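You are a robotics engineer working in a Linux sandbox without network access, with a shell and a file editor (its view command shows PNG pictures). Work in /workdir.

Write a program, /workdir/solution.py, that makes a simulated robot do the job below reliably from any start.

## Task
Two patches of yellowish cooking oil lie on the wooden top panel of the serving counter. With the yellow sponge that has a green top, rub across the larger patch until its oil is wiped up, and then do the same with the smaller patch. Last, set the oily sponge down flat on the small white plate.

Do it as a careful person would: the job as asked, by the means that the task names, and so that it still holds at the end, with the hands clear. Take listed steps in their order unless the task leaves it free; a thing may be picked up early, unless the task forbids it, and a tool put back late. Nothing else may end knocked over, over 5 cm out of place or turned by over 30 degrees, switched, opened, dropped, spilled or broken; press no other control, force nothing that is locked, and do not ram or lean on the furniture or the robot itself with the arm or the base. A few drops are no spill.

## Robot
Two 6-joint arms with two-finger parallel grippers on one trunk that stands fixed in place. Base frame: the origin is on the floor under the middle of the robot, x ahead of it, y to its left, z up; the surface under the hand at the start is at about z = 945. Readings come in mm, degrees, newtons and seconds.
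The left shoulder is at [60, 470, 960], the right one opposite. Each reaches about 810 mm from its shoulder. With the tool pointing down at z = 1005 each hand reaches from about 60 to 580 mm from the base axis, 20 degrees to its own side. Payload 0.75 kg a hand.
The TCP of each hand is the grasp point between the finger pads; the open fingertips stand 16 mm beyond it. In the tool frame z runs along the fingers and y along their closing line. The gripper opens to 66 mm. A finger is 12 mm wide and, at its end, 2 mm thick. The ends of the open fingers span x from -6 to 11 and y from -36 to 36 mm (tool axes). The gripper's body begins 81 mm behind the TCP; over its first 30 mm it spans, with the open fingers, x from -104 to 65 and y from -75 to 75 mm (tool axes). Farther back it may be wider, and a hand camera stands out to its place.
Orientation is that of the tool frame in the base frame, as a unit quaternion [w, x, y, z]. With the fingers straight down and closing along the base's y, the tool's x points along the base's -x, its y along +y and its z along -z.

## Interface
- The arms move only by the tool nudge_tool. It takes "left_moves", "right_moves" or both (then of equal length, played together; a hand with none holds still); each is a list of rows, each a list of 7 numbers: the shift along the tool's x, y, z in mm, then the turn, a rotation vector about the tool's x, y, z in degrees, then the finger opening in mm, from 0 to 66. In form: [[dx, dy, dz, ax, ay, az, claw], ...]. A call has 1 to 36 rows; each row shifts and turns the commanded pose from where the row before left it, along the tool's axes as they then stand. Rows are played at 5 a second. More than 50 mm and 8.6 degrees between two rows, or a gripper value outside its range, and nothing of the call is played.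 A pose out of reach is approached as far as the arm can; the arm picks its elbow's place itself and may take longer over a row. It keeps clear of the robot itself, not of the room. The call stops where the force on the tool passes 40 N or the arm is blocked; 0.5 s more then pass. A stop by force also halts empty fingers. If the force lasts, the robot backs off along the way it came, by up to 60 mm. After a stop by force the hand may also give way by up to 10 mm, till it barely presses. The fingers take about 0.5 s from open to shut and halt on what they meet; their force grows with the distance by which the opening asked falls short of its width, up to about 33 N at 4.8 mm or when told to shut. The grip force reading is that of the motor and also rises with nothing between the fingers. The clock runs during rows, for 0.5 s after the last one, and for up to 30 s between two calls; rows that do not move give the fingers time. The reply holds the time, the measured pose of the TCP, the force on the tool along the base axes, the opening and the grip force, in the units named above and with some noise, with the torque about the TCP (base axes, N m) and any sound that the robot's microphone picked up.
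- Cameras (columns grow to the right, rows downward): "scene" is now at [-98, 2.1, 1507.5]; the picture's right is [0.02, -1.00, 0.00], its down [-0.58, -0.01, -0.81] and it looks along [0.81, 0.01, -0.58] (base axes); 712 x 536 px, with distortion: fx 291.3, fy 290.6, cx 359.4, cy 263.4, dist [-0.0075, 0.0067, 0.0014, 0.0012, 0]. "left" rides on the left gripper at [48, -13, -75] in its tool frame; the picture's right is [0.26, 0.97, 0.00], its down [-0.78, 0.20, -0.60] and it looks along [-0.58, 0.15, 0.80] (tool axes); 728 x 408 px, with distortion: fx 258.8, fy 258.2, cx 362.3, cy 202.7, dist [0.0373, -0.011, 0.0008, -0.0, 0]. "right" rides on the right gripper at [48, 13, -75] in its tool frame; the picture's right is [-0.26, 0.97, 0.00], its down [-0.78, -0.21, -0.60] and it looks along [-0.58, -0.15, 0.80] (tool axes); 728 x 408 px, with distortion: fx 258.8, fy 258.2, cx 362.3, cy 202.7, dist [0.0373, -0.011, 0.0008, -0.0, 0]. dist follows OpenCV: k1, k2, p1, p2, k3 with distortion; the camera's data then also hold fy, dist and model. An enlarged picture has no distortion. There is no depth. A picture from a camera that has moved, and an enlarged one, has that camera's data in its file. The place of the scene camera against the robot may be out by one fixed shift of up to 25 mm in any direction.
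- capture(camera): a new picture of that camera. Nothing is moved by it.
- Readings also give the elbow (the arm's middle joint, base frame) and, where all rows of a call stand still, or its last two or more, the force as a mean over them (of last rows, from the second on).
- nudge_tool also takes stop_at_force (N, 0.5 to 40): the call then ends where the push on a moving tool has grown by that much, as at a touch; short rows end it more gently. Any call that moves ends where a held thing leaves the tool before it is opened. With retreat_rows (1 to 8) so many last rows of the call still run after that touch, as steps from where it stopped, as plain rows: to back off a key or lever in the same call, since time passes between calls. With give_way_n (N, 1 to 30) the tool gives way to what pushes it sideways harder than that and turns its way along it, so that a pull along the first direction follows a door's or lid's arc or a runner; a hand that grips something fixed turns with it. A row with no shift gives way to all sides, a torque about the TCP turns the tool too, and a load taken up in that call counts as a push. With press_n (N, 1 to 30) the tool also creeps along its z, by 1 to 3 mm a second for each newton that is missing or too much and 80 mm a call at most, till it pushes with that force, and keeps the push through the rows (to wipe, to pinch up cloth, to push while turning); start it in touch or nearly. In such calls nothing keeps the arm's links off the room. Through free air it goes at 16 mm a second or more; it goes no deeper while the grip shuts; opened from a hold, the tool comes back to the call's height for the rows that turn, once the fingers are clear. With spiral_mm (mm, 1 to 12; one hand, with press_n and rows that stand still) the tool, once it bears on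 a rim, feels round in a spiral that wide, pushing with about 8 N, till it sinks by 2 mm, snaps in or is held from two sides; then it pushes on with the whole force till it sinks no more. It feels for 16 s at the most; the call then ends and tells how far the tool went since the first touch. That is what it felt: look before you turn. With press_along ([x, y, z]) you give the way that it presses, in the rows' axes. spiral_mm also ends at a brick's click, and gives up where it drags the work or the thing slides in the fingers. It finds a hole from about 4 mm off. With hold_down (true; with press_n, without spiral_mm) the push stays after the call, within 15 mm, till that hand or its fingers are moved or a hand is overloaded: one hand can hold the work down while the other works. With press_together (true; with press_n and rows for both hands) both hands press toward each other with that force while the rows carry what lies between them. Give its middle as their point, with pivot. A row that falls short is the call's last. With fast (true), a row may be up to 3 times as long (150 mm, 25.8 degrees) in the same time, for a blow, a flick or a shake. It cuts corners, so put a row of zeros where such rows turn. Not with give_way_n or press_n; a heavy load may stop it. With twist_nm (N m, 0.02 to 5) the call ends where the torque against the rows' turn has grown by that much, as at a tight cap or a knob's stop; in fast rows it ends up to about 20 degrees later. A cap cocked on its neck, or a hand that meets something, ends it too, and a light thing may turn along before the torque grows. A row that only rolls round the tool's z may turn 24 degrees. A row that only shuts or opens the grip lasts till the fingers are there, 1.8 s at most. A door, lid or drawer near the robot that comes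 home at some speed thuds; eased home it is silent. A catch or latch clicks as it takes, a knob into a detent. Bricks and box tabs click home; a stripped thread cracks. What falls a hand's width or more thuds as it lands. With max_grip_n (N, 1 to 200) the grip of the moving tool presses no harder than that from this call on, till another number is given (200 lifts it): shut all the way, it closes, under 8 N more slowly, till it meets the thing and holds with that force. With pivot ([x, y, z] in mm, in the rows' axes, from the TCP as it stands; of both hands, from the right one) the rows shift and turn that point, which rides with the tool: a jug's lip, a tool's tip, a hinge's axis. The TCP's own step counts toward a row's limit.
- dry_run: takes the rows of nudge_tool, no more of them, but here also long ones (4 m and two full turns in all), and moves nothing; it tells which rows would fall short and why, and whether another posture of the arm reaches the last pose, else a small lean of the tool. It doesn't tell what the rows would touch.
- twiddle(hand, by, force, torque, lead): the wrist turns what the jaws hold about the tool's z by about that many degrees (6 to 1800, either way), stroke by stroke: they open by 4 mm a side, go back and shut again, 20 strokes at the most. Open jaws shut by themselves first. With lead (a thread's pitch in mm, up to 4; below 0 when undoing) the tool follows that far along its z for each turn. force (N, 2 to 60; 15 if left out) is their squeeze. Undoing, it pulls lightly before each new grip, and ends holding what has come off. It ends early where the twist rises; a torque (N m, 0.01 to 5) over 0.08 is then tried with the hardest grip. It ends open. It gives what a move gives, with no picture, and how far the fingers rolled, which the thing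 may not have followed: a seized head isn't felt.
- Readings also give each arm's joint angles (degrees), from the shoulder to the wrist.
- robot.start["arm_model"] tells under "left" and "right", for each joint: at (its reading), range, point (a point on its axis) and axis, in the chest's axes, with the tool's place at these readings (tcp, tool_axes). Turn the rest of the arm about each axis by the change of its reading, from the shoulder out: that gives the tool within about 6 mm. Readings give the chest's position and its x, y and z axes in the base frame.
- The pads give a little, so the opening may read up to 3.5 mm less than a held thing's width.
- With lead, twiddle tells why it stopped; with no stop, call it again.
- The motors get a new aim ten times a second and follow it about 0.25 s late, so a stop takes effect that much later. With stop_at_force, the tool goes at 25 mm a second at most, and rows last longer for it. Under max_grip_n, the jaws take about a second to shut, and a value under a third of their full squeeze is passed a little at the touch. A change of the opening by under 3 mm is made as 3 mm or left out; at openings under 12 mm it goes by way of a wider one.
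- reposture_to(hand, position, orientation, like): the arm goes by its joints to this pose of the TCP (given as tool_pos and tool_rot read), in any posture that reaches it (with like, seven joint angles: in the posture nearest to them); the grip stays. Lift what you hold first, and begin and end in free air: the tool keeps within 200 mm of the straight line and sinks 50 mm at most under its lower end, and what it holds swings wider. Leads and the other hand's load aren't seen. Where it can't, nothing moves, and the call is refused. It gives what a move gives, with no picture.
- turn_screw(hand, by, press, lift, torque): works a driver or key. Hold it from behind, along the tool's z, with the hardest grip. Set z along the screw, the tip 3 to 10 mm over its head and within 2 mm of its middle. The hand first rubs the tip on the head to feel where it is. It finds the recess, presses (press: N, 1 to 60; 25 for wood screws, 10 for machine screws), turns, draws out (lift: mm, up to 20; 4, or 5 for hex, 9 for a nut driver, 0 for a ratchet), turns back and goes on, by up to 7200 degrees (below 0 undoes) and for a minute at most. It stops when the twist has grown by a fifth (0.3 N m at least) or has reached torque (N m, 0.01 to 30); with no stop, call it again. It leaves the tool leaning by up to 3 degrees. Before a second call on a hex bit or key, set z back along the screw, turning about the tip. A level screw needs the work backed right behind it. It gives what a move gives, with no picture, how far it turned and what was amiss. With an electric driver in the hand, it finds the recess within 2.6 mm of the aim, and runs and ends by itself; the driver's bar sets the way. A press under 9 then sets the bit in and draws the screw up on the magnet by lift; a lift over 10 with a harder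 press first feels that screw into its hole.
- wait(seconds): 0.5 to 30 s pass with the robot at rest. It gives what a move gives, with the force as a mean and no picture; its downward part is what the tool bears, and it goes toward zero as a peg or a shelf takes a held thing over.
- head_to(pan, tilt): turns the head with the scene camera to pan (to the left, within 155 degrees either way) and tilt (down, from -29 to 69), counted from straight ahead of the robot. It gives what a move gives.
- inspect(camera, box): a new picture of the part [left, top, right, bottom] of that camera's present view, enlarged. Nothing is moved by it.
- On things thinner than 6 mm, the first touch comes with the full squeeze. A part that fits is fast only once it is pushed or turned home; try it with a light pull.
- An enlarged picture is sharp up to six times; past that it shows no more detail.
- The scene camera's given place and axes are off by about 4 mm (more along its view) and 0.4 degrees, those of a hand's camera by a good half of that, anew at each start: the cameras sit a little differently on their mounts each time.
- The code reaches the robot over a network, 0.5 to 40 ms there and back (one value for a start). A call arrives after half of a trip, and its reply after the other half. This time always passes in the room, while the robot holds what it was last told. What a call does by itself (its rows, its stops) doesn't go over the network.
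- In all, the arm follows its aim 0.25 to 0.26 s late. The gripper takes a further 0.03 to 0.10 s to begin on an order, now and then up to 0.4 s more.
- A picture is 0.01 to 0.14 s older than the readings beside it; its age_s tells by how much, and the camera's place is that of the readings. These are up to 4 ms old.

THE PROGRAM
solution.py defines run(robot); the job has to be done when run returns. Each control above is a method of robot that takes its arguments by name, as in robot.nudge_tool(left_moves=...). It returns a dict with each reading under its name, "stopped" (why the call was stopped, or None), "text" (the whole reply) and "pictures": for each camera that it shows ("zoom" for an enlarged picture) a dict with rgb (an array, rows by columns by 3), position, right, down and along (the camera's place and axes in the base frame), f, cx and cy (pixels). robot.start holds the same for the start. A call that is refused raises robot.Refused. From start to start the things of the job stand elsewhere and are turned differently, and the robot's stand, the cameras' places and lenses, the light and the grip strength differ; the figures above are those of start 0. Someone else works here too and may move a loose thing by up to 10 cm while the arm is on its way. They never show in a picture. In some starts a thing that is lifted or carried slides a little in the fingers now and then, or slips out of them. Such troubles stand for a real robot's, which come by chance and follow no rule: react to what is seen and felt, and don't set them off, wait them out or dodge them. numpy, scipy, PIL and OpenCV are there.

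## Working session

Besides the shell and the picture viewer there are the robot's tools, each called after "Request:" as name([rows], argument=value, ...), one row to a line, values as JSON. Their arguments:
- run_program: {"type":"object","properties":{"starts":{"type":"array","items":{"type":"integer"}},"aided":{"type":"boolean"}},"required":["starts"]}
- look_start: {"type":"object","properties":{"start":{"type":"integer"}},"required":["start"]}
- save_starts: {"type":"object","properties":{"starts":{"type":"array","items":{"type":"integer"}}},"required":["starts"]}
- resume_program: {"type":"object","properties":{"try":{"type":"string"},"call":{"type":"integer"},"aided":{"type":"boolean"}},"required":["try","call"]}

Start 0 reads:
time_s: 0.0
left_tool_pos: [310.8, 171.0, 1128.5]
left_tool_rot: [-0.003, 0.0, 1.0, 0.004]
left_contact_force: [-0.7, -0.3, -0.6]
left_ft_torque: [-0.07, -0.01, -0.01]
left_finger_gap: 65.9
left_grip_force: 0.1
left_joint angles: [50.0, 8.5, 0.0, 66.0, 0.0, 106.2, 49.9]
left_elbow: [125.9, 390.9, 1248.1]
right_tool_pos: [272.2, -101.0, 1127.8]
right_tool_rot: [-0.004, 0.0, 1.0, -0.006]
right_contact_force: [0.7, 0.4, 0.4]
right_ft_torque: [0.05, 0.0, -0.02]
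right_finger_gap: 65.9
right_grip_force: 0.0
right_joint angles: [60.1, 17.1, 0.0, 53.8, 0.0, 109.9, 60.1]
right_elbow: [132.0, -344.1, 1229.1]
chest position: [0.1, -0.1, 960.1]
chest axes: [[1.0, -0.0002, 0.0], [0.0002, 1.0, 0.0], [0.0, 0.0, 1.0]]
head pan, tilt: [1.1, 35.7]
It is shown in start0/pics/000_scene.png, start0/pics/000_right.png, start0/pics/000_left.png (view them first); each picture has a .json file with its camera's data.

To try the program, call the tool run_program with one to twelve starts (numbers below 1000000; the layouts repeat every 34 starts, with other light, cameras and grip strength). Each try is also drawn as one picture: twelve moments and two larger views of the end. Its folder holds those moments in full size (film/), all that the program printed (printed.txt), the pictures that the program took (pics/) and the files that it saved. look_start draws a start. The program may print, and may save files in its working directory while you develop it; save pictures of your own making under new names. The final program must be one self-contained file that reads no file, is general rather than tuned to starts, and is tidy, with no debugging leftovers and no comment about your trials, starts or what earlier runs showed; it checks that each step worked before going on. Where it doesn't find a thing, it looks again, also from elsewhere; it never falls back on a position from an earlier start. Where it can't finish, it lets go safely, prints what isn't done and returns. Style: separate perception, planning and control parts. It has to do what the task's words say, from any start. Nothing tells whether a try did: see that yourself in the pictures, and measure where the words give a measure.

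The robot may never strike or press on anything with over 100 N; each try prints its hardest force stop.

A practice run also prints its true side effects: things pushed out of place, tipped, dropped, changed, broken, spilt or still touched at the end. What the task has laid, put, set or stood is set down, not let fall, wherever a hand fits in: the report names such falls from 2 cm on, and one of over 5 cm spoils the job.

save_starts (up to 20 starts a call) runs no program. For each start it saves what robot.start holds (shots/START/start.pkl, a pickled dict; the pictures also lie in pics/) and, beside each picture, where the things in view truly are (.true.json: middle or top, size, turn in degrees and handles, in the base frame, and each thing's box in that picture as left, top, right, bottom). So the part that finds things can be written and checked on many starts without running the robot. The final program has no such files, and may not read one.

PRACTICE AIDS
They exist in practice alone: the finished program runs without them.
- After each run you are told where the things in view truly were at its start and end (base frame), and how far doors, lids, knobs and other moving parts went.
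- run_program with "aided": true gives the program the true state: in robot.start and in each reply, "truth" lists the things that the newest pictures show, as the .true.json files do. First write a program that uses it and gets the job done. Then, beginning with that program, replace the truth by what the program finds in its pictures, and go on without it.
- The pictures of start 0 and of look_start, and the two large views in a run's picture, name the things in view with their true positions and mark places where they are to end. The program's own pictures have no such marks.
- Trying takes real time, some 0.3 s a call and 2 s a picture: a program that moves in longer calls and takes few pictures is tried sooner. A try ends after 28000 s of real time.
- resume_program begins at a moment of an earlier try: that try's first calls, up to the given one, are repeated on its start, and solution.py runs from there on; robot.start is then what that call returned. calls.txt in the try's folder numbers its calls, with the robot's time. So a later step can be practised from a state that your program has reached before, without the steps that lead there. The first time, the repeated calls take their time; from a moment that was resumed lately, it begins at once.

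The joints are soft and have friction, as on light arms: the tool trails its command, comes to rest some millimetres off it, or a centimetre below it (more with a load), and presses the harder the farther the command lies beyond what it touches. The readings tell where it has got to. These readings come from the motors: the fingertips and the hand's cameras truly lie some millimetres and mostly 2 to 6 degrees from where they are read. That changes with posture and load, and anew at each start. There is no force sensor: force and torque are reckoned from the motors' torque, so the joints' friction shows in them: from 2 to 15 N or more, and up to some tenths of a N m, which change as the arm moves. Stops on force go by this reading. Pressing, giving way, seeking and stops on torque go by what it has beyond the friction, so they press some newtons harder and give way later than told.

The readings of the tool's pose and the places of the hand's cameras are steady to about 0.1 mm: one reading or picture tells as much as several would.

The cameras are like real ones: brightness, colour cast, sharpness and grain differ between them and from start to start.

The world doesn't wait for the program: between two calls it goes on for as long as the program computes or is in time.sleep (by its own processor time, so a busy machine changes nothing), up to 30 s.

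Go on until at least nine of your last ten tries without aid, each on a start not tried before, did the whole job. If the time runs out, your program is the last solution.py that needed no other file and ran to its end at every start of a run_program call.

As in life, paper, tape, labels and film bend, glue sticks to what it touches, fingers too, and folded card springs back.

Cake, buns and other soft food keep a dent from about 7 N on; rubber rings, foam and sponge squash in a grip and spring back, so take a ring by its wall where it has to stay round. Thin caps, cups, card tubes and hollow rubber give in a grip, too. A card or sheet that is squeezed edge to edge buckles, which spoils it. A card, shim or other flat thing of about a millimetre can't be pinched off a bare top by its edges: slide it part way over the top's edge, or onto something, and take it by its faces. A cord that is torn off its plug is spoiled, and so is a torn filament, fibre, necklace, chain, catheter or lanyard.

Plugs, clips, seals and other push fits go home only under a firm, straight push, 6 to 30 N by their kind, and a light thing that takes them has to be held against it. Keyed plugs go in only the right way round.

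```bash
cd /workdir; ls -laR . | head -50; cat start0/pics/*.json; nproc; free -g; python3 -V; python3 -c "import cv2, numpy, scipy; print(cv2.__version__, numpy.__version__, scipy.__version__)"
```

```text
.:
total 16
drwxr-xr-x  4 agent agent 4096 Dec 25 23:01 .
drwxr-xr-x 22 root  root  4096 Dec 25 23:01 ..
drwxr-xr-x  2 agent agent 4096 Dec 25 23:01 pics
drwxr-xr-x  3 agent agent 4096 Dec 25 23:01 start0

./pics:
total 8
drwxr-xr-x 2 agent agent 4096 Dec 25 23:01 .
drwxr-xr-x 4 agent agent 4096 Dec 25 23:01 ..

./start0:
total 12
drwxr-xr-x 3 agent agent 4096 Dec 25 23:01 .
drwxr-xr-x 4 agent agent 4096 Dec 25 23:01 ..
drwxr-xr-x 2 agent agent 4096 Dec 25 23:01 pics

./start0/pics:
total 1304
drwxr-xr-x 2 agent agent   4096 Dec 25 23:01 .
drwxr-xr-x 3 agent agent   4096 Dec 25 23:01 ..
-rw-r--r-- 1 agent agent    270 Jan  1  1970 000_left.json
-rw-r--r-- 1 agent agent 434102 Jan  1  1970 000_left.png
-rw-r--r-- 1 agent agent    272 Jan  1  1970 000_right.json
-rw-r--r-- 1 agent agent 429748 Jan  1  1970 000_right.png
-rw-r--r-- 1 agent agent    271 Jan  1  1970 000_scene.json
-rw-r--r-- 1 agent agent 449772 Jan  1  1970 000_scene.png
{"position": [264.5, 157.6, 1203.2], "right": [-0.2545, 0.967, 0.0106], "down": [0.7788, 0.1984, 0.5949], "along": [0.5732, 0.1596, -0.8037], "f": 258.8, "cx": 362.3, "cy": 202.7, "fy": 258.2, "dist": [0.0373, -0.011, 0.0008, -0.0, 0], "model": "radial", "age_s": 0.094}{"position": [224.8, -87.0, 1202.6], "right": [0.2565, 0.9664, -0.0119], "down": [0.7785, -0.1994, 0.5951], "along": [0.5728, -0.162, -0.8036], "f": 258.8, "cx": 362.3, "cy": 202.7, "fy": 258.2, "dist": [0.0373, -0.011, 0.0008, -0.0, 0], "model": "radial", "age_s": 0.066}{"position": [-98.0, 2.1, 1507.5], "right": [0.0183, -0.9998, 0.0], "down": [-0.583, -0.0107, -0.8124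], "along": [0.8122, 0.0149, -0.5831], "f": 291.3, "cx": 359.4, "cy": 263.4, "fy": 290.6, "dist": [-0.0075, 0.0067, 0.0014, 0.0012, 0], "model": "radial", "age_s": 0.096}2
               total        used        free      shared  buff/cache   available
Mem:               3           0           3           0           0           3
Swap:              0           0           0
Python 3.13.15
4.12.0 2.3.5 1.16.1
```

View /workdir/start0/pics/000_scene.png

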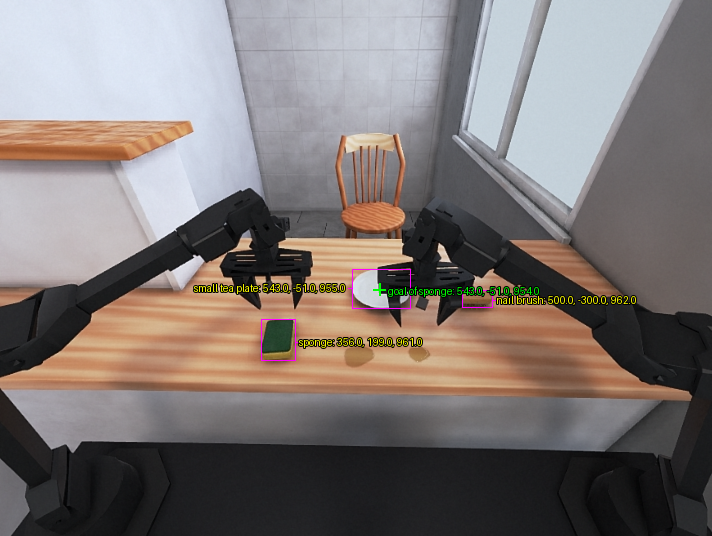

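View /workdir/start0/pics/000_right.png

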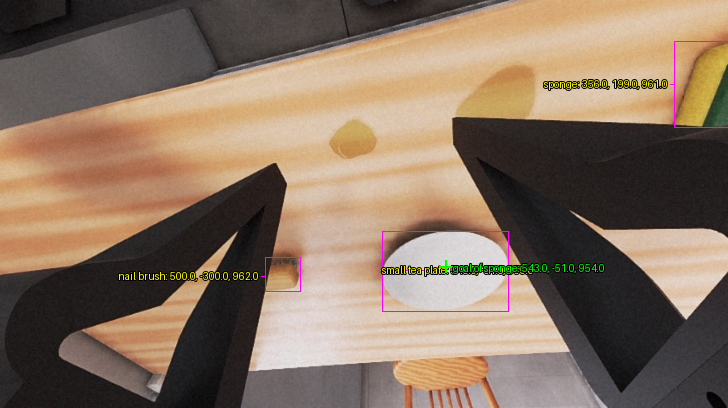

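View /workdir/start0/pics/000_left.png

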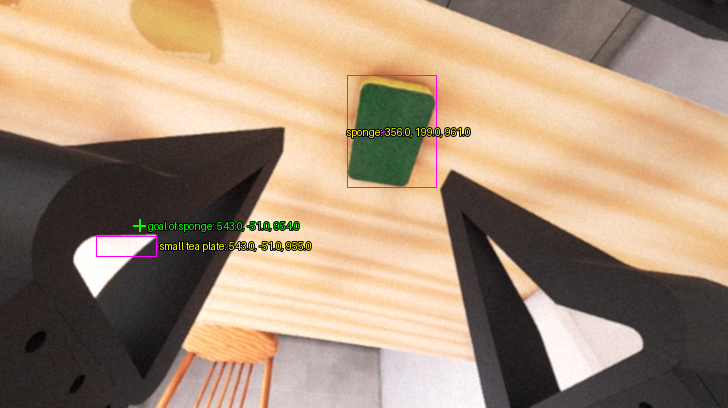

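Request:
save_starts(starts=[0,1,2,3,4,5,6,7,8,9,10,11,12,13,14,15,16,17,18,19])

```text
shots/0: start.pkl, pics/000_scene.true.json, pics/000_right.true.json, pics/000_left.true.json
shots/1: start.pkl, pics/000_scene.true.json, pics/000_right.true.json, pics/000_left.true.json
shots/2: start.pkl, pics/000_scene.true.json, pics/000_right.true.json, pics/000_left.true.json
shots/3: start.pkl, pics/000_scene.true.json, pics/000_right.true.json, pics/000_left.true.json
shots/4: start.pkl, pics/000_scene.true.json, pics/000_right.true.json, pics/000_left.true.json
shots/5: start.pkl, pics/000_scene.true.json, pics/000_right.true.json, pics/000_left.true.json
shots/6: start.pkl, pics/000_scene.true.json, pics/000_right.true.json, pics/000_left.true.json
shots/7: start.pkl, pics/000_scene.true.json, pics/000_right.true.json, pics/000_left.true.json
shots/8: start.pkl, pics/000_scene.true.json, pics/000_right.true.json, pics/000_left.true.json
shots/9: start.pkl, pics/000_scene.true.json, pics/000_right.true.json, pics/000_left.true.json
shots/10: start.pkl, pics/000_scene.true.json, pics/000_right.true.json, pics/000_left.true.json
shots/11: start.pkl, pics/000_scene.true.json, pics/000_right.true.json, pics/000_left.true.json
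shots/12: start.pkl, pics/000_scene.true.json, pics/000_right.true.json, pics/000_left.true.json
shots/13: start.pkl, pics/000_scene.true.json, pics/000_right.true.json, pics/000_left.true.json
shots/14: start.pkl, pics/000_scene.true.json, pics/000_right.true.json, pics/000_left.true.json
shots/15: start.pkl, pics/000_scene.true.json, pics/000_right.true.json, pics/000_left.true.json
shots/16: start.pkl, pics/000_scene.true.json, pics/000_right.true.json, pics/000_left.true.json
shots/17: start.pkl, pics/000_scene.true.json, pics/000_right.true.json, pics/000_left.true.json
shots/18: start.pkl, pics/000_scene.true.json, pics/000_right.true.json, pics/000_left.true.json
shots/19: start.pkl, pics/000_scene.true.json, pics/000_right.true.json, pics/000_left.true.json
```

```bash
cd /workdir; ls -R shots/0; cat shots/0/pics/000_scene.true.json; echo; python3 -c "
import pickle
d=pickle.load(open('shots/0/start.pkl','rb'))
for k,v in d.items():
    if k=='pictures':
        for c,p in v.items():
            print(c,{kk:(vv if kk!='rgb' else vv.shape) for kk,vv in p.items()})
    else: print(k,repr(v))
"
```

```text
shots/0:
pics
start.pkl

shots/0/pics:
000_left.json
000_left.png
000_left.true.json
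000_right.json
000_right.png
000_right.true.json
000_scene.json
000_scene.png
000_scene.true.json
{"time_s": 0.0, "things": [{"name": "sponge", "centre": [356.0, 199.0, 961.0], "corners": [[404.0, 174.0, 962.0], [397.0, 234.0, 948.0], [308.0, 224.0, 948.0], [315.0, 164.0, 948.0]], "top_z": 977.0, "box": [261, 319, 295, 360]}, {"name": "small tea plate", "centre": [543.0, -51.0, 955.0], "size": [170.0, 167.0, 20.0], "yaw": -113.0, "tilt": 0, "foot_top_z": [945.0, 965.0], "box": [352, 269, 410, 308]}, {"name": "nail brush", "centre": [500.0, -300.0, 962.0], "size": [95.0, 36.0, 34.0], "yaw": -90.0, "tilt": 0, "foot_top_z": [945.0, 979.0], "box": [462, 290, 492, 307]}]}
stopped None
text 'time_s: 0.0\nleft_tool_pos: [310.8, 171.0, 1128.5]\nleft_tool_rot: [-0.003, 0.0, 1.0, 0.004]\nleft_contact_force: [-0.7, -0.3, -0.6]\nleft_ft_torque: [-0.07, -0.01, -0.01]\nleft_finger_gap: 65.9\nleft_grip_force: 0.1\nleft_joint angles: [50.0, 8.5, 0.0, 66.0, 0.0, 106.2, 49.9]\nleft_elbow: [125.9, 390.9, 1248.1]\nright_tool_pos: [272.2, -101.0, 1127.8]\nright_tool_rot: [-0.004, 0.0, 1.0, -0.006]\nright_contact_force: [0.7, 0.4, 0.4]\nright_ft_torque: [0.05, 0.0, -0.02]\nright_finger_gap: 65.9\nright_grip_force: 0.0\nright_joint angles: [60.1, 17.1, 0.0, 53.8, 0.0, 109.9, 60.1]\nright_elbow: [132.0, -344.1, 1229.1]\nchest position: [0.1, -0.1, 960.1]\nchest axes: [[1.0, -0.0002, 0.0], [0.0002, 1.0, 0.0], [0.0, 0.0, 1.0]]\nhead pan, tilt: [1.1, 35.7]'
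time_s 0.0
left_tool_pos [310.8, 171.0, 1128.5]
left_tool_rot [-0.003, 0.0, 1.0, 0.004]
left_contact_force [-0.7, -0.3, -0.6]
left_ft_torque [-0.07, -0.01, -0.01]
left_finger_gap 65.9
left_grip_force 0.1
left_joint angles [50.0, 8.5, 0.0, 66.0, 0.0, 106.2, 49.9]
left_elbow [125.9, 390.9, 1248.1]
right_tool_pos [272.2, -101.0, 1127.8]
right_tool_rot [-0.004, 0.0, 1.0, -0.006]
right_contact_force [0.7, 0.4, 0.4]
right_ft_torque [0.05, 0.0, -0.02]
right_finger_gap 65.9
right_grip_force 0.0
right_joint angles [60.1, 17.1, 0.0, 53.8, 0.0, 109.9, 60.1]
right_elbow [132.0, -344.1, 1229.1]
chest position [0.1, -0.1, 960.1]
chest axes [[1.0, -0.0002, 0.0], [0.0002, 1.0, 0.0], [0.0, 0.0, 1.0]]
head pan, tilt [1.1, 35.7]
scene {'position': array([ -98. ,    2.1, 1507.5]), 'right': array([ 0.0183, -0.9998,  0.    ]), 'down': array([-0.583 , -0.0107, -0.8124]), 'along': array([ 0.8122,  0.0149, -0.5831]), 'f': 291.3, 'cx': 359.4, 'cy': 263.4, 'fy': 290.6, 'dist': array([-0.0075,  0.0067,  0.0014,  0.0012,  0.    ]), 'model': 'radial', 'age_s': 0.096, 'rgb': (536, 712, 3)}
right {'position': array([ 224.8,  -87. , 1202.6]), 'right': array([ 0.2565,  0.9664, -0.0119]), 'down': array([ 0.7785, -0.1994,  0.5951]), 'along': array([ 0.5728, -0.162 , -0.8036]), 'f': 258.8, 'cx': 362.3, 'cy': 202.7, 'fy': 258.2, 'dist': array([ 0.0373, -0.011 ,  0.0008, -0.    ,  0.    ]), 'model': 'radial', 'age_s': 0.066, 'rgb': (408, 728, 3)}
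left {'position': array([ 264.5,  157.6, 1203.2]), 'right': array([-0.2545,  0.967 ,  0.0106]), 'down': array([0.7788, 0.1984, 0.5949]), 'along': array([ 0.5732,  0.1596, -0.8037]), 'f': 258.8, 'cx': 362.3, 'cy': 202.7, 'fy': 258.2, 'dist': array([ 0.0373, -0.011 ,  0.0008, -0.    ,  0.    ]), 'model': 'radial', 'age_s': 0.094, 'rgb': (408, 728, 3)}
arm_model {'left': {'at': [50.04, 8.5, 0.0, 65.99, -0.04, 106.15, 49.95], 'range': [[-175.0, 175.0], [-104.0, 70.0], [0.0, 0.0], [2.0, 178.0], [-175.0, 175.0], [-105.0, 126.0], [-175.0, 175.0]], 'point': [[60.0, 470.0, -48.0], [60.0, 470.0, 0.0], [60.0, 470.0, 0.0], [126.3, 390.9, 287.9], [250.1, 243.1, 341.4], [312.0, 169.3, 368.1], [311.3, 170.2, 263.3]], 'axis': [[0.0, 0.0, -1.0], [0.7665, 0.6423, 0.0], [0.0, 0.0, 0.0], [0.7665, 0.6423, 0.0], [-0.6189, 0.7386, -0.2673], [0.7663, 0.6424, 0.0007], [0.0068, -0.0091, 0.9999]], 'slides': [False, False, False, False, False, False, False], 'tcp': [310.7, 171.1, 168.4], 'tool_axes': [[-1.0, 0.0006, 0.006], [0.0006, 1.0, 0.0091], [-0.006, 0.0091, -0.9999]]}, 'right': {'at': [60.12, 17.06, 0.0, 53.84, 0.02, 109.87, 60.09], 'range': [[-175.0, 175.0], [-104.0, 70.0], [0.0, 0.0], [2.0, 178.0], [-175.0, 175.0], [-105.0, 126.0], [-175.0, 175.0]], 'point': [[60.0, -470.0, -48.1], [60.0, -470.0, 0.0], [60.0, -470.0, 0.0], [132.2, -344.3, 269.3], [226.4, -180.5, 334.8], [273.4, -98.5, 367.5], [272.7, -99.7, 262.7]], 'axis': [[0.0, 0.0, 1.0], [-0.8671, 0.4982, 0.0], [0.0, 0.0, 0.0], [-0.8671, 0.4982, 0.0], [0.4708, 0.8194, 0.3272], [-0.8671, 0.4981, 0.0004], [-0.0071, -0.0116, -0.9999]], 'slides': [False, False, False, False, False, False, False], 'tcp': [272.1, -100.8, 167.8], 'tool_axes': [[-1.0, 0.0001, 0.0063], [0.0, 0.9999, -0.0116], [-0.0063, -0.0116, -0.9999]]}}
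```

Request:
save_starts(starts=[20,21,22,23,24,25,26,27,28,29,30,31,32,33,34,35,36,37,38,39])

```text
shots/20: start.pkl, pics/000_scene.true.json, pics/000_right.true.json, pics/000_left.true.json
shots/21: start.pkl, pics/000_scene.true.json, pics/000_right.true.json, pics/000_left.true.json
shots/22: start.pkl, pics/000_scene.true.json, pics/000_right.true.json, pics/000_left.true.json
shots/23: start.pkl, pics/000_scene.true.json, pics/000_right.true.json, pics/000_left.true.json
shots/24: start.pkl, pics/000_scene.true.json, pics/000_right.true.json, pics/000_left.true.json
shots/25: start.pkl, pics/000_scene.true.json, pics/000_right.true.json, pics/000_left.true.json
shots/26: start.pkl, pics/000_scene.true.json, pics/000_right.true.json, pics/000_left.true.json
shots/27: start.pkl, pics/000_scene.true.json, pics/000_right.true.json, pics/000_left.true.json
shots/28: start.pkl, pics/000_scene.true.json, pics/000_right.true.json, pics/000_left.true.json
shots/29: start.pkl, pics/000_scene.true.json, pics/000_right.true.json, pics/000_left.true.json
shots/30: start.pkl, pics/000_scene.true.json, pics/000_right.true.json, pics/000_left.true.json
shots/31: start.pkl, pics/000_scene.true.json, pics/000_right.true.json, pics/000_left.true.json
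shots/32: start.pkl, pics/000_scene.true.json, pics/000_right.true.json, pics/000_left.true.json
shots/33: start.pkl, pics/000_scene.true.json, pics/000_right.true.json, pics/000_left.true.json
shots/34: start.pkl, pics/000_scene.true.json, pics/000_right.true.json, pics/000_left.true.json
shots/35: start.pkl, pics/000_scene.true.json, pics/000_right.true.json, pics/000_left.true.json
shots/36: start.pkl, pics/000_scene.true.json, pics/000_right.true.json, pics/000_left.true.json
shots/37: start.pkl, pics/000_scene.true.json, pics/000_right.true.json, pics/000_left.true.json
shots/38: start.pkl, pics/000_scene.true.json, pics/000_right.true.json, pics/000_left.true.json
shots/39: start.pkl, pics/000_scene.true.json, pics/000_right.true.json, pics/000_left.true.json
```

```bash
cd /workdir; mkdir -p dev; cat > dev/summ.py <<'E'
import pickle, json, numpy as np, cv2, os
ids=sorted(int(x) for x in os.listdir('shots'))
for i in ids:
    d=pickle.load(open(f'shots/{i}/start.pkl','rb'))
    th={}
    for c in ['scene','left','right']:
        for t in json.load(open(f'shots/{i}/pics/000_{c}.true.json'))['things']:
            th.setdefault(t['name'],t)
    s=th.get('sponge')
    co=np.array(s['corners'])
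    e1=co[1]-co[0]; e2=co[2]-co[1]
    L=e1 if np.linalg.norm(e1)>np.linalg.norm(e2) else e2
    yaw=(np.degrees(np.arctan2(L[1],L[0]))+90)%180-90
    print(i,'L',d['left_tool_pos'],'R',d['right_tool_pos'],'head',d['head pan, tilt'],'sp',s['centre'],s['top_z'],'%.0f x %.0f yaw %.0f'%(np.linalg.norm(e1[:2]),np.linalg.norm(e2[:2]),yaw))
    for n,t in th.items():
        if n!='sponge': print('      ',n,t.get('centre'),t.get('size'),t.get('foot_top_z'))
ims=[pickle.load(open(f'shots/{i}/start.pkl','rb'))['pictures']['scene']['rgb'] for i in ids]
for k in range(0,len(ids),9):
    sub=[cv2.putText(im.copy(),str(i),(10,30),0,1,(255,0,0),2) for i,im in zip(ids[k:k+9],ims[k:k+9])]
    while len(sub)<9: sub.append(np.zeros_like(sub[0]))
    M=np.vstack([np.hstack(sub[j:j+3]) for j in (0,3,6)])
    cv2.imwrite(f'dev/m{k//9}.png',M[...,::-1])
E
python3 dev/summ.py
```

```text
0 L [310.8, 171.0, 1128.5] R [272.2, -101.0, 1127.8] head [1.1, 35.7] sp [356.0, 199.0, 961.0] 977.0 60 x 90 yaw 6
       small tea plate [543.0, -51.0, 955.0] [170.0, 167.0, 20.0] [945.0, 965.0]
       nail brush [500.0, -300.0, 962.0] [95.0, 36.0, 34.0] [945.0, 979.0]
1 L [397.1, 470.4, 1124.6] R [306.1, -285.8, 1129.4] head [-19.2, 50.4] sp [394.0, 71.0, 961.0] 977.0 60 x 90 yaw 4
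       small tea plate [513.0, -249.0, 955.0] [170.0, 167.0, 20.0] [945.0, 965.0]
       nail brush [500.0, -450.0, 962.0] [95.0, 36.0, 34.0] [945.0, 979.0]
2 L [276.0, 90.4, 1128.2] R [268.5, -110.7, 1127.6] head [-5.8, 40.7] sp [395.0, 138.0, 961.0] 977.0 90 x 60 yaw -79
       small tea plate [565.0, 62.0, 955.0] [170.0, 167.0, 20.0] [945.0, 965.0]
       nail brush [550.0, -350.0, 962.0] [95.0, 36.0, 34.0] [945.0, 979.0]
3 L [397.1, 469.6, 1124.9] R [312.8, -277.9, 1129.7] head [-16.0, 54.7] sp [303.0, 72.0, 961.0] 977.0 90 x 60 yaw -73
       small tea plate [567.0, -206.0, 955.0] [170.0, 167.0, 20.0] [945.0, 965.0]
       nail brush [500.0, -400.0, 962.0] [95.0, 36.0, 34.0] [945.0, 979.0]
4 L [300.5, 469.6, 1160.0] R [268.9, -321.1, 1162.8] head [-19.9, 45.7] sp [460.0, -29.0, 961.0] 977.0 89 x 59 yaw -42
       small tea plate [556.0, -229.0, 955.0] [170.0, 167.0, 20.0] [945.0, 965.0]
       nail brush [500.0, -500.0, 962.0] [95.0, 36.0, 34.0] [945.0, 979.0]
5 L [305.8, 179.4, 1157.1] R [274.1, -95.7, 1127.9] head [11.8, 45.0] sp [457.0, 244.0, 961.0] 977.0 89 x 60 yaw -67
       small tea plate [586.0, 24.0, 955.0] [170.0, 167.0, 20.0] [945.0, 965.0]
       nail brush [550.0, -250.0, 962.0] [95.0, 36.0, 34.0] [945.0, 979.0]
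6 L [281.4, 72.6, 1127.1] R [262.4, -123.0, 1128.9] head [-1.1, 37.6] sp [306.0, 124.0, 961.0] 977.0 59 x 90 yaw 55
       small tea plate [593.0, -16.0, 955.0] [170.0, 167.0, 20.0] [945.0, 965.0]
       nail brush [500.0, -400.0, 962.0] [95.0, 36.0, 34.0] [945.0, 979.0]
7 L [273.2, 98.8, 1128.2] R [269.0, -108.4, 1128.7] head [-2.6, 48.3] sp [479.0, 190.0, 961.0] 977.0 60 x 90 yaw 11
       small tea plate [604.0, 16.0, 955.0] [170.0, 167.0, 20.0] [945.0, 965.0]
       nail brush [550.0, -350.0, 962.0] [95.0, 36.0, 34.0] [945.0, 979.0]
8 L [396.6, 470.4, 1126.2] R [311.7, -320.0, 1130.1] head [-29.8, 39.0] sp [381.0, -58.0, 961.0] 977.0 60 x 90 yaw 79
       small tea plate [606.0, -241.0, 955.0] [170.0, 167.0, 20.0] [945.0, 965.0]
       nail brush [500.0, -500.0, 962.0] [95.0, 36.0, 34.0] [945.0, 979.0]
9 L [397.0, 469.5, 1125.0] R [390.9, -438.1, 1129.3] head [-5.8, 48.3] sp [405.0, -24.0, 961.0] 977.0 60 x 90 yaw 30
       small tea plate [592.0, -245.0, 955.0] [170.0, 167.0, 20.0] [945.0, 965.0]
       nail brush [550.0, -500.0, 962.0] [95.0, 36.0, 34.0] [945.0, 979.0]
10 L [300.7, 470.5, 1158.3] R [290.8, -371.7, 1129.9] head [-7.1, 38.6] sp [394.0, -26.0, 961.0] 977.0 89 x 60 yaw -3
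       small tea plate [571.0, -264.0, 955.0] [170.0, 167.0, 20.0] [945.0, 965.0]
       nail brush [500.0, -500.0, 962.0] [95.0, 36.0, 34.0] [945.0, 979.0]
11 L [397.2, 469.5, 1123.7] R [304.6, -180.8, 1129.1] head [-5.5, 37.7] sp [391.0, 79.0, 961.0] 977.0 59 x 89 yaw 48
       small tea plate [682.0, -154.0, 955.0] [170.0, 167.0, 20.0] [945.0, 965.0]
       nail brush [600.0, -400.0, 962.0] [95.0, 36.0, 34.0] [945.0, 979.0]
12 L [279.8, 217.4, 1154.3] R [286.6, -48.5, 1127.0] head [21.6, 34.1] sp [336.0, 260.0, 961.0] 977.0 89 x 59 yaw -18
       small tea plate [578.0, 186.0, 955.0] [170.0, 167.0, 20.0] [945.0, 965.0]
       nail brush [500.0, -200.0, 962.0] [95.0, 36.0, 34.0] [945.0, 979.0]
13 L [300.7, 470.4, 1171.7] R [295.3, -297.0, 1174.4] head [-7.5, 33.4] sp [373.0, 66.0, 961.0] 977.0 90 x 59 yaw -7
       small tea plate [596.0, -177.0, 955.0] [170.0, 167.0, 20.0] [945.0, 965.0]
       nail brush [550.0, -500.0, 962.0] [95.0, 36.0, 34.0] [945.0, 979.0]
14 L [274.6, 94.7, 1128.2] R [257.9, -132.8, 1155.6] head [-4.3, 54.9] sp [388.0, 164.0, 961.0] 977.0 89 x 60 yaw -63
       small tea plate [556.0, 15.0, 955.0] [170.0, 167.0, 20.0] [945.0, 965.0]
       nail brush [500.0, -400.0, 962.0] [95.0, 36.0, 34.0] [945.0, 979.0]
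15 L [235.7, 673.4, 1123.1] R [269.4, -107.0, 1128.2] head [-1.4, 39.4] sp [469.0, 272.0, 961.0] 977.0 60 x 89 yaw 12
       small tea plate [644.0, -23.0, 955.0] [170.0, 167.0, 20.0] [945.0, 965.0]
       nail brush [650.0, -250.0, 962.0] [95.0, 36.0, 34.0] [945.0, 979.0]
16 L [274.3, 94.6, 1128.2] R [304.1, -181.5, 1128.6] head [-8.2, 47.5] sp [404.0, 41.0, 961.0] 977.0 61 x 89 yaw 8
       small tea plate [614.0, 5.0, 955.0] [170.0, 167.0, 20.0] [945.0, 965.0]
       nail brush [600.0, -400.0, 962.0] [95.0, 36.0, 34.0] [945.0, 979.0]
17 L [261.8, 125.5, 1156.0] R [281.7, -70.0, 1128.1] head [2.2, 44.1] sp [306.0, 229.0, 961.0] 977.0 90 x 60 yaw -34
       small tea plate [500.0, 71.0, 955.0] [170.0, 167.0, 20.0] [945.0, 965.0]
       nail brush [500.0, -300.0, 962.0] [95.0, 36.0, 34.0] [945.0, 979.0]
18 L [300.1, 469.6, 1157.5] R [283.2, -344.2, 1153.6] head [-26.4, 40.5] sp [442.0, -41.0, 961.0] 977.0 60 x 89 yaw 1
       small tea plate [544.0, -245.0, 955.0] [170.0, 167.0, 20.0] [945.0, 965.0]
       nail brush [550.0, -500.0, 962.0] [95.0, 36.0, 34.0] [945.0, 979.0]
19 L [286.0, 52.9, 1127.3] R [293.8, -198.6, 1160.8] head [-1.5, 39.4] sp [311.0, 168.0, 961.0] 977.0 60 x 90 yaw 79
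       small tea plate [543.0, -202.0, 955.0] [170.0, 167.0, 20.0] [945.0, 965.0]
       nail brush [500.0, -400.0, 962.0] [95.0, 36.0, 34.0] [945.0, 979.0]
20 L [397.1, 469.8, 1123.6] R [310.7, -279.9, 1129.0] head [2.5, 35.4] sp [347.0, 10.0, 961.0] 977.0 90 x 59 yaw -84
       small tea plate [570.0, -167.0, 955.0] [170.0, 167.0, 20.0] [945.0, 965.0]
       nail brush [550.0, -450.0, 962.0] [95.0, 36.0, 34.0] [945.0, 979.0]
21 L [262.8, 124.1, 1128.1] R [265.0, -118.3, 1128.3] head [-6.8, 42.8] sp [300.0, 134.0, 961.0] 977.0 90 x 60 yaw -6
       small tea plate [540.0, 31.0, 955.0] [170.0, 167.0, 20.0] [945.0, 965.0]
       nail brush [500.0, -300.0, 962.0] [95.0, 36.0, 34.0] [945.0, 979.0]
22 L [302.2, 185.7, 1129.3] R [277.1, -87.4, 1127.5] head [4.0, 49.1] sp [298.0, 247.0, 961.0] 977.0 60 x 90 yaw 46
       small tea plate [558.0, 105.0, 955.0] [170.0, 167.0, 20.0] [945.0, 965.0]
       nail brush [500.0, -300.0, 962.0] [95.0, 36.0, 34.0] [945.0, 979.0]
23 L [368.5, 667.2, 1115.2] R [303.0, -184.4, 1128.6] head [7.1, 41.2] sp [556.0, 53.0, 961.0] 977.0 89 x 60 yaw -10
       small tea plate [702.0, -114.0, 955.0] [170.0, 167.0, 20.0] [945.0, 965.0]
       nail brush [600.0, -400.0, 962.0] [95.0, 36.0, 34.0] [945.0, 979.0]
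24 L [259.6, 130.3, 1129.3] R [277.4, -85.9, 1127.8] head [0.3, 41.9] sp [356.0, 208.0, 961.0] 977.0 59 x 89 yaw 57
       small tea plate [489.0, -66.0, 955.0] [170.0, 167.0, 20.0] [945.0, 965.0]
       nail brush [500.0, -300.0, 962.0] [95.0, 36.0, 34.0] [945.0, 979.0]
25 L [300.7, 470.2, 1171.7] R [314.8, -276.3, 1174.0] head [-21.5, 47.0] sp [413.0, 93.0, 961.0] 977.0 90 x 60 yaw -71
       small tea plate [565.0, -38.0, 955.0] [170.0, 167.0, 20.0] [945.0, 965.0]
       nail brush [500.0, -450.0, 962.0] [95.0, 36.0, 34.0] [945.0, 979.0]
26 L [313.2, 166.1, 1128.0] R [278.6, -82.4, 1127.5] head [13.4, 30.7] sp [504.0, 268.0, 961.0] 977.0 61 x 90 yaw 17
       small tea plate [701.0, 130.0, 955.0] [170.0, 167.0, 20.0] [945.0, 965.0]
       nail brush [650.0, -250.0, 962.0] [95.0, 36.0, 34.0] [945.0, 979.0]
27 L [396.6, 469.6, 1126.0] R [361.3, -325.3, 1129.5] head [-3.4, 32.7] sp [415.0, 59.0, 961.0] 977.0 90 x 60 yaw -29
       small tea plate [610.0, -248.0, 955.0] [170.0, 167.0, 20.0] [945.0, 965.0]
       nail brush [550.0, -500.0, 962.0] [95.0, 36.0, 34.0] [945.0, 979.0]
28 L [258.5, 133.0, 1128.2] R [266.3, -115.9, 1128.8] head [-6.7, 51.0] sp [328.0, 217.0, 961.0] 977.0 60 x 89 yaw 13
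       small tea plate [533.0, 28.0, 955.0] [170.0, 167.0, 20.0] [945.0, 965.0]
       nail brush [500.0, -300.0, 962.0] [95.0, 36.0, 34.0] [945.0, 979.0]
29 L [396.9, 470.3, 1125.1] R [283.5, -212.7, 1129.4] head [-4.9, 46.6] sp [364.0, -6.0, 961.0] 977.0 90 x 60 yaw -31
       small tea plate [561.0, -34.0, 955.0] [170.0, 167.0, 20.0] [945.0, 965.0]
       nail brush [550.0, -450.0, 962.0] [95.0, 36.0, 34.0] [945.0, 979.0]
30 L [396.8, 470.4, 1125.2] R [296.0, -296.0, 1129.8] head [-1.0, 39.6] sp [380.0, 30.0, 961.0] 977.0 90 x 60 yaw -55
       small tea plate [530.0, -169.0, 955.0] [170.0, 167.0, 20.0] [945.0, 965.0]
       nail brush [500.0, -400.0, 962.0] [95.0, 36.0, 34.0] [945.0, 979.0]
31 L [321.7, 268.3, 1129.3] R [300.5, -470.3, 1158.1] head [3.6, 36.0] sp [429.0, 269.0, 961.0] 977.0 89 x 60 yaw -3
       small tea plate [585.0, 22.0, 955.0] [170.0, 167.0, 20.0] [945.0, 965.0]
       nail brush [500.0, -200.0, 962.0] [95.0, 36.0, 34.0] [945.0, 979.0]
32 L [291.4, 202.1, 1128.9] R [281.4, -70.1, 1127.8] head [2.1, 39.0] sp [503.0, 188.0, 961.0] 977.0 89 x 59 yaw -42
       small tea plate [714.0, 130.0, 955.0] [170.0, 167.0, 20.0] [945.0, 965.0]
       nail brush [650.0, -250.0, 962.0] [95.0, 36.0, 34.0] [945.0, 979.0]
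33 L [300.4, 470.0, 1157.5] R [270.7, -228.9, 1160.9] head [6.3, 38.5] sp [379.0, 91.0, 961.0] 977.0 60 x 89 yaw 68
       small tea plate [608.0, -189.0, 955.0] [170.0, 167.0, 20.0] [945.0, 965.0]
       nail brush [550.0, -400.0, 962.0] [95.0, 36.0, 34.0] [945.0, 979.0]
34 L [268.0, 112.2, 1128.1] R [273.0, -98.3, 1127.6] head [-0.1, 37.5] sp [356.0, 199.0, 961.0] 977.0 60 x 90 yaw 6
       small tea plate [543.0, -51.0, 955.0] [170.0, 167.0, 20.0] [945.0, 965.0]
       nail brush [500.0, -300.0, 962.0] [95.0, 36.0, 34.0] [945.0, 979.0]
35 L [397.2, 471.0, 1125.1] R [295.8, -296.3, 1130.0] head [-1.6, 53.1] sp [394.0, 71.0, 961.0] 977.0 60 x 90 yaw 4
       small tea plate [513.0, -249.0, 955.0] [170.0, 167.0, 20.0] [945.0, 965.0]
       nail brush [500.0, -450.0, 962.0] [95.0, 36.0, 34.0] [945.0, 979.0]
36 L [275.2, 92.1, 1128.2] R [274.1, -96.3, 1127.8] head [4.3, 51.4] sp [395.0, 138.0, 961.0] 977.0 90 x 60 yaw -79
       small tea plate [565.0, 62.0, 955.0] [170.0, 167.0, 20.0] [945.0, 965.0]
       nail brush [550.0, -350.0, 962.0] [95.0, 36.0, 34.0] [945.0, 979.0]
37 L [285.5, 55.9, 1127.5] R [283.2, -213.2, 1162.5] head [-9.8, 36.3] sp [303.0, 72.0, 961.0] 977.0 90 x 60 yaw -73
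       small tea plate [567.0, -206.0, 955.0] [170.0, 167.0, 20.0] [945.0, 965.0]
       nail brush [500.0, -400.0, 962.0] [95.0, 36.0, 34.0] [945.0, 979.0]
38 L [300.7, 469.8, 1157.4] R [338.3, -393.8, 1154.4] head [-19.2, 35.1] sp [460.0, -29.0, 961.0] 977.0 89 x 59 yaw -42
       small tea plate [556.0, -229.0, 955.0] [170.0, 167.0, 20.0] [945.0, 965.0]
       nail brush [500.0, -500.0, 962.0] [95.0, 36.0, 34.0] [945.0, 979.0]
39 L [230.3, 678.2, 1121.5] R [278.2, -84.0, 1127.7] head [0.8, 49.0] sp [457.0, 244.0, 961.0] 977.0 89 x 60 yaw -67
       small tea plate [586.0, 24.0, 955.0] [170.0, 167.0, 20.0] [945.0, 965.0]
       nail brush [550.0, -250.0, 962.0] [95.0, 36.0, 34.0] [945.0, 979.0]
```

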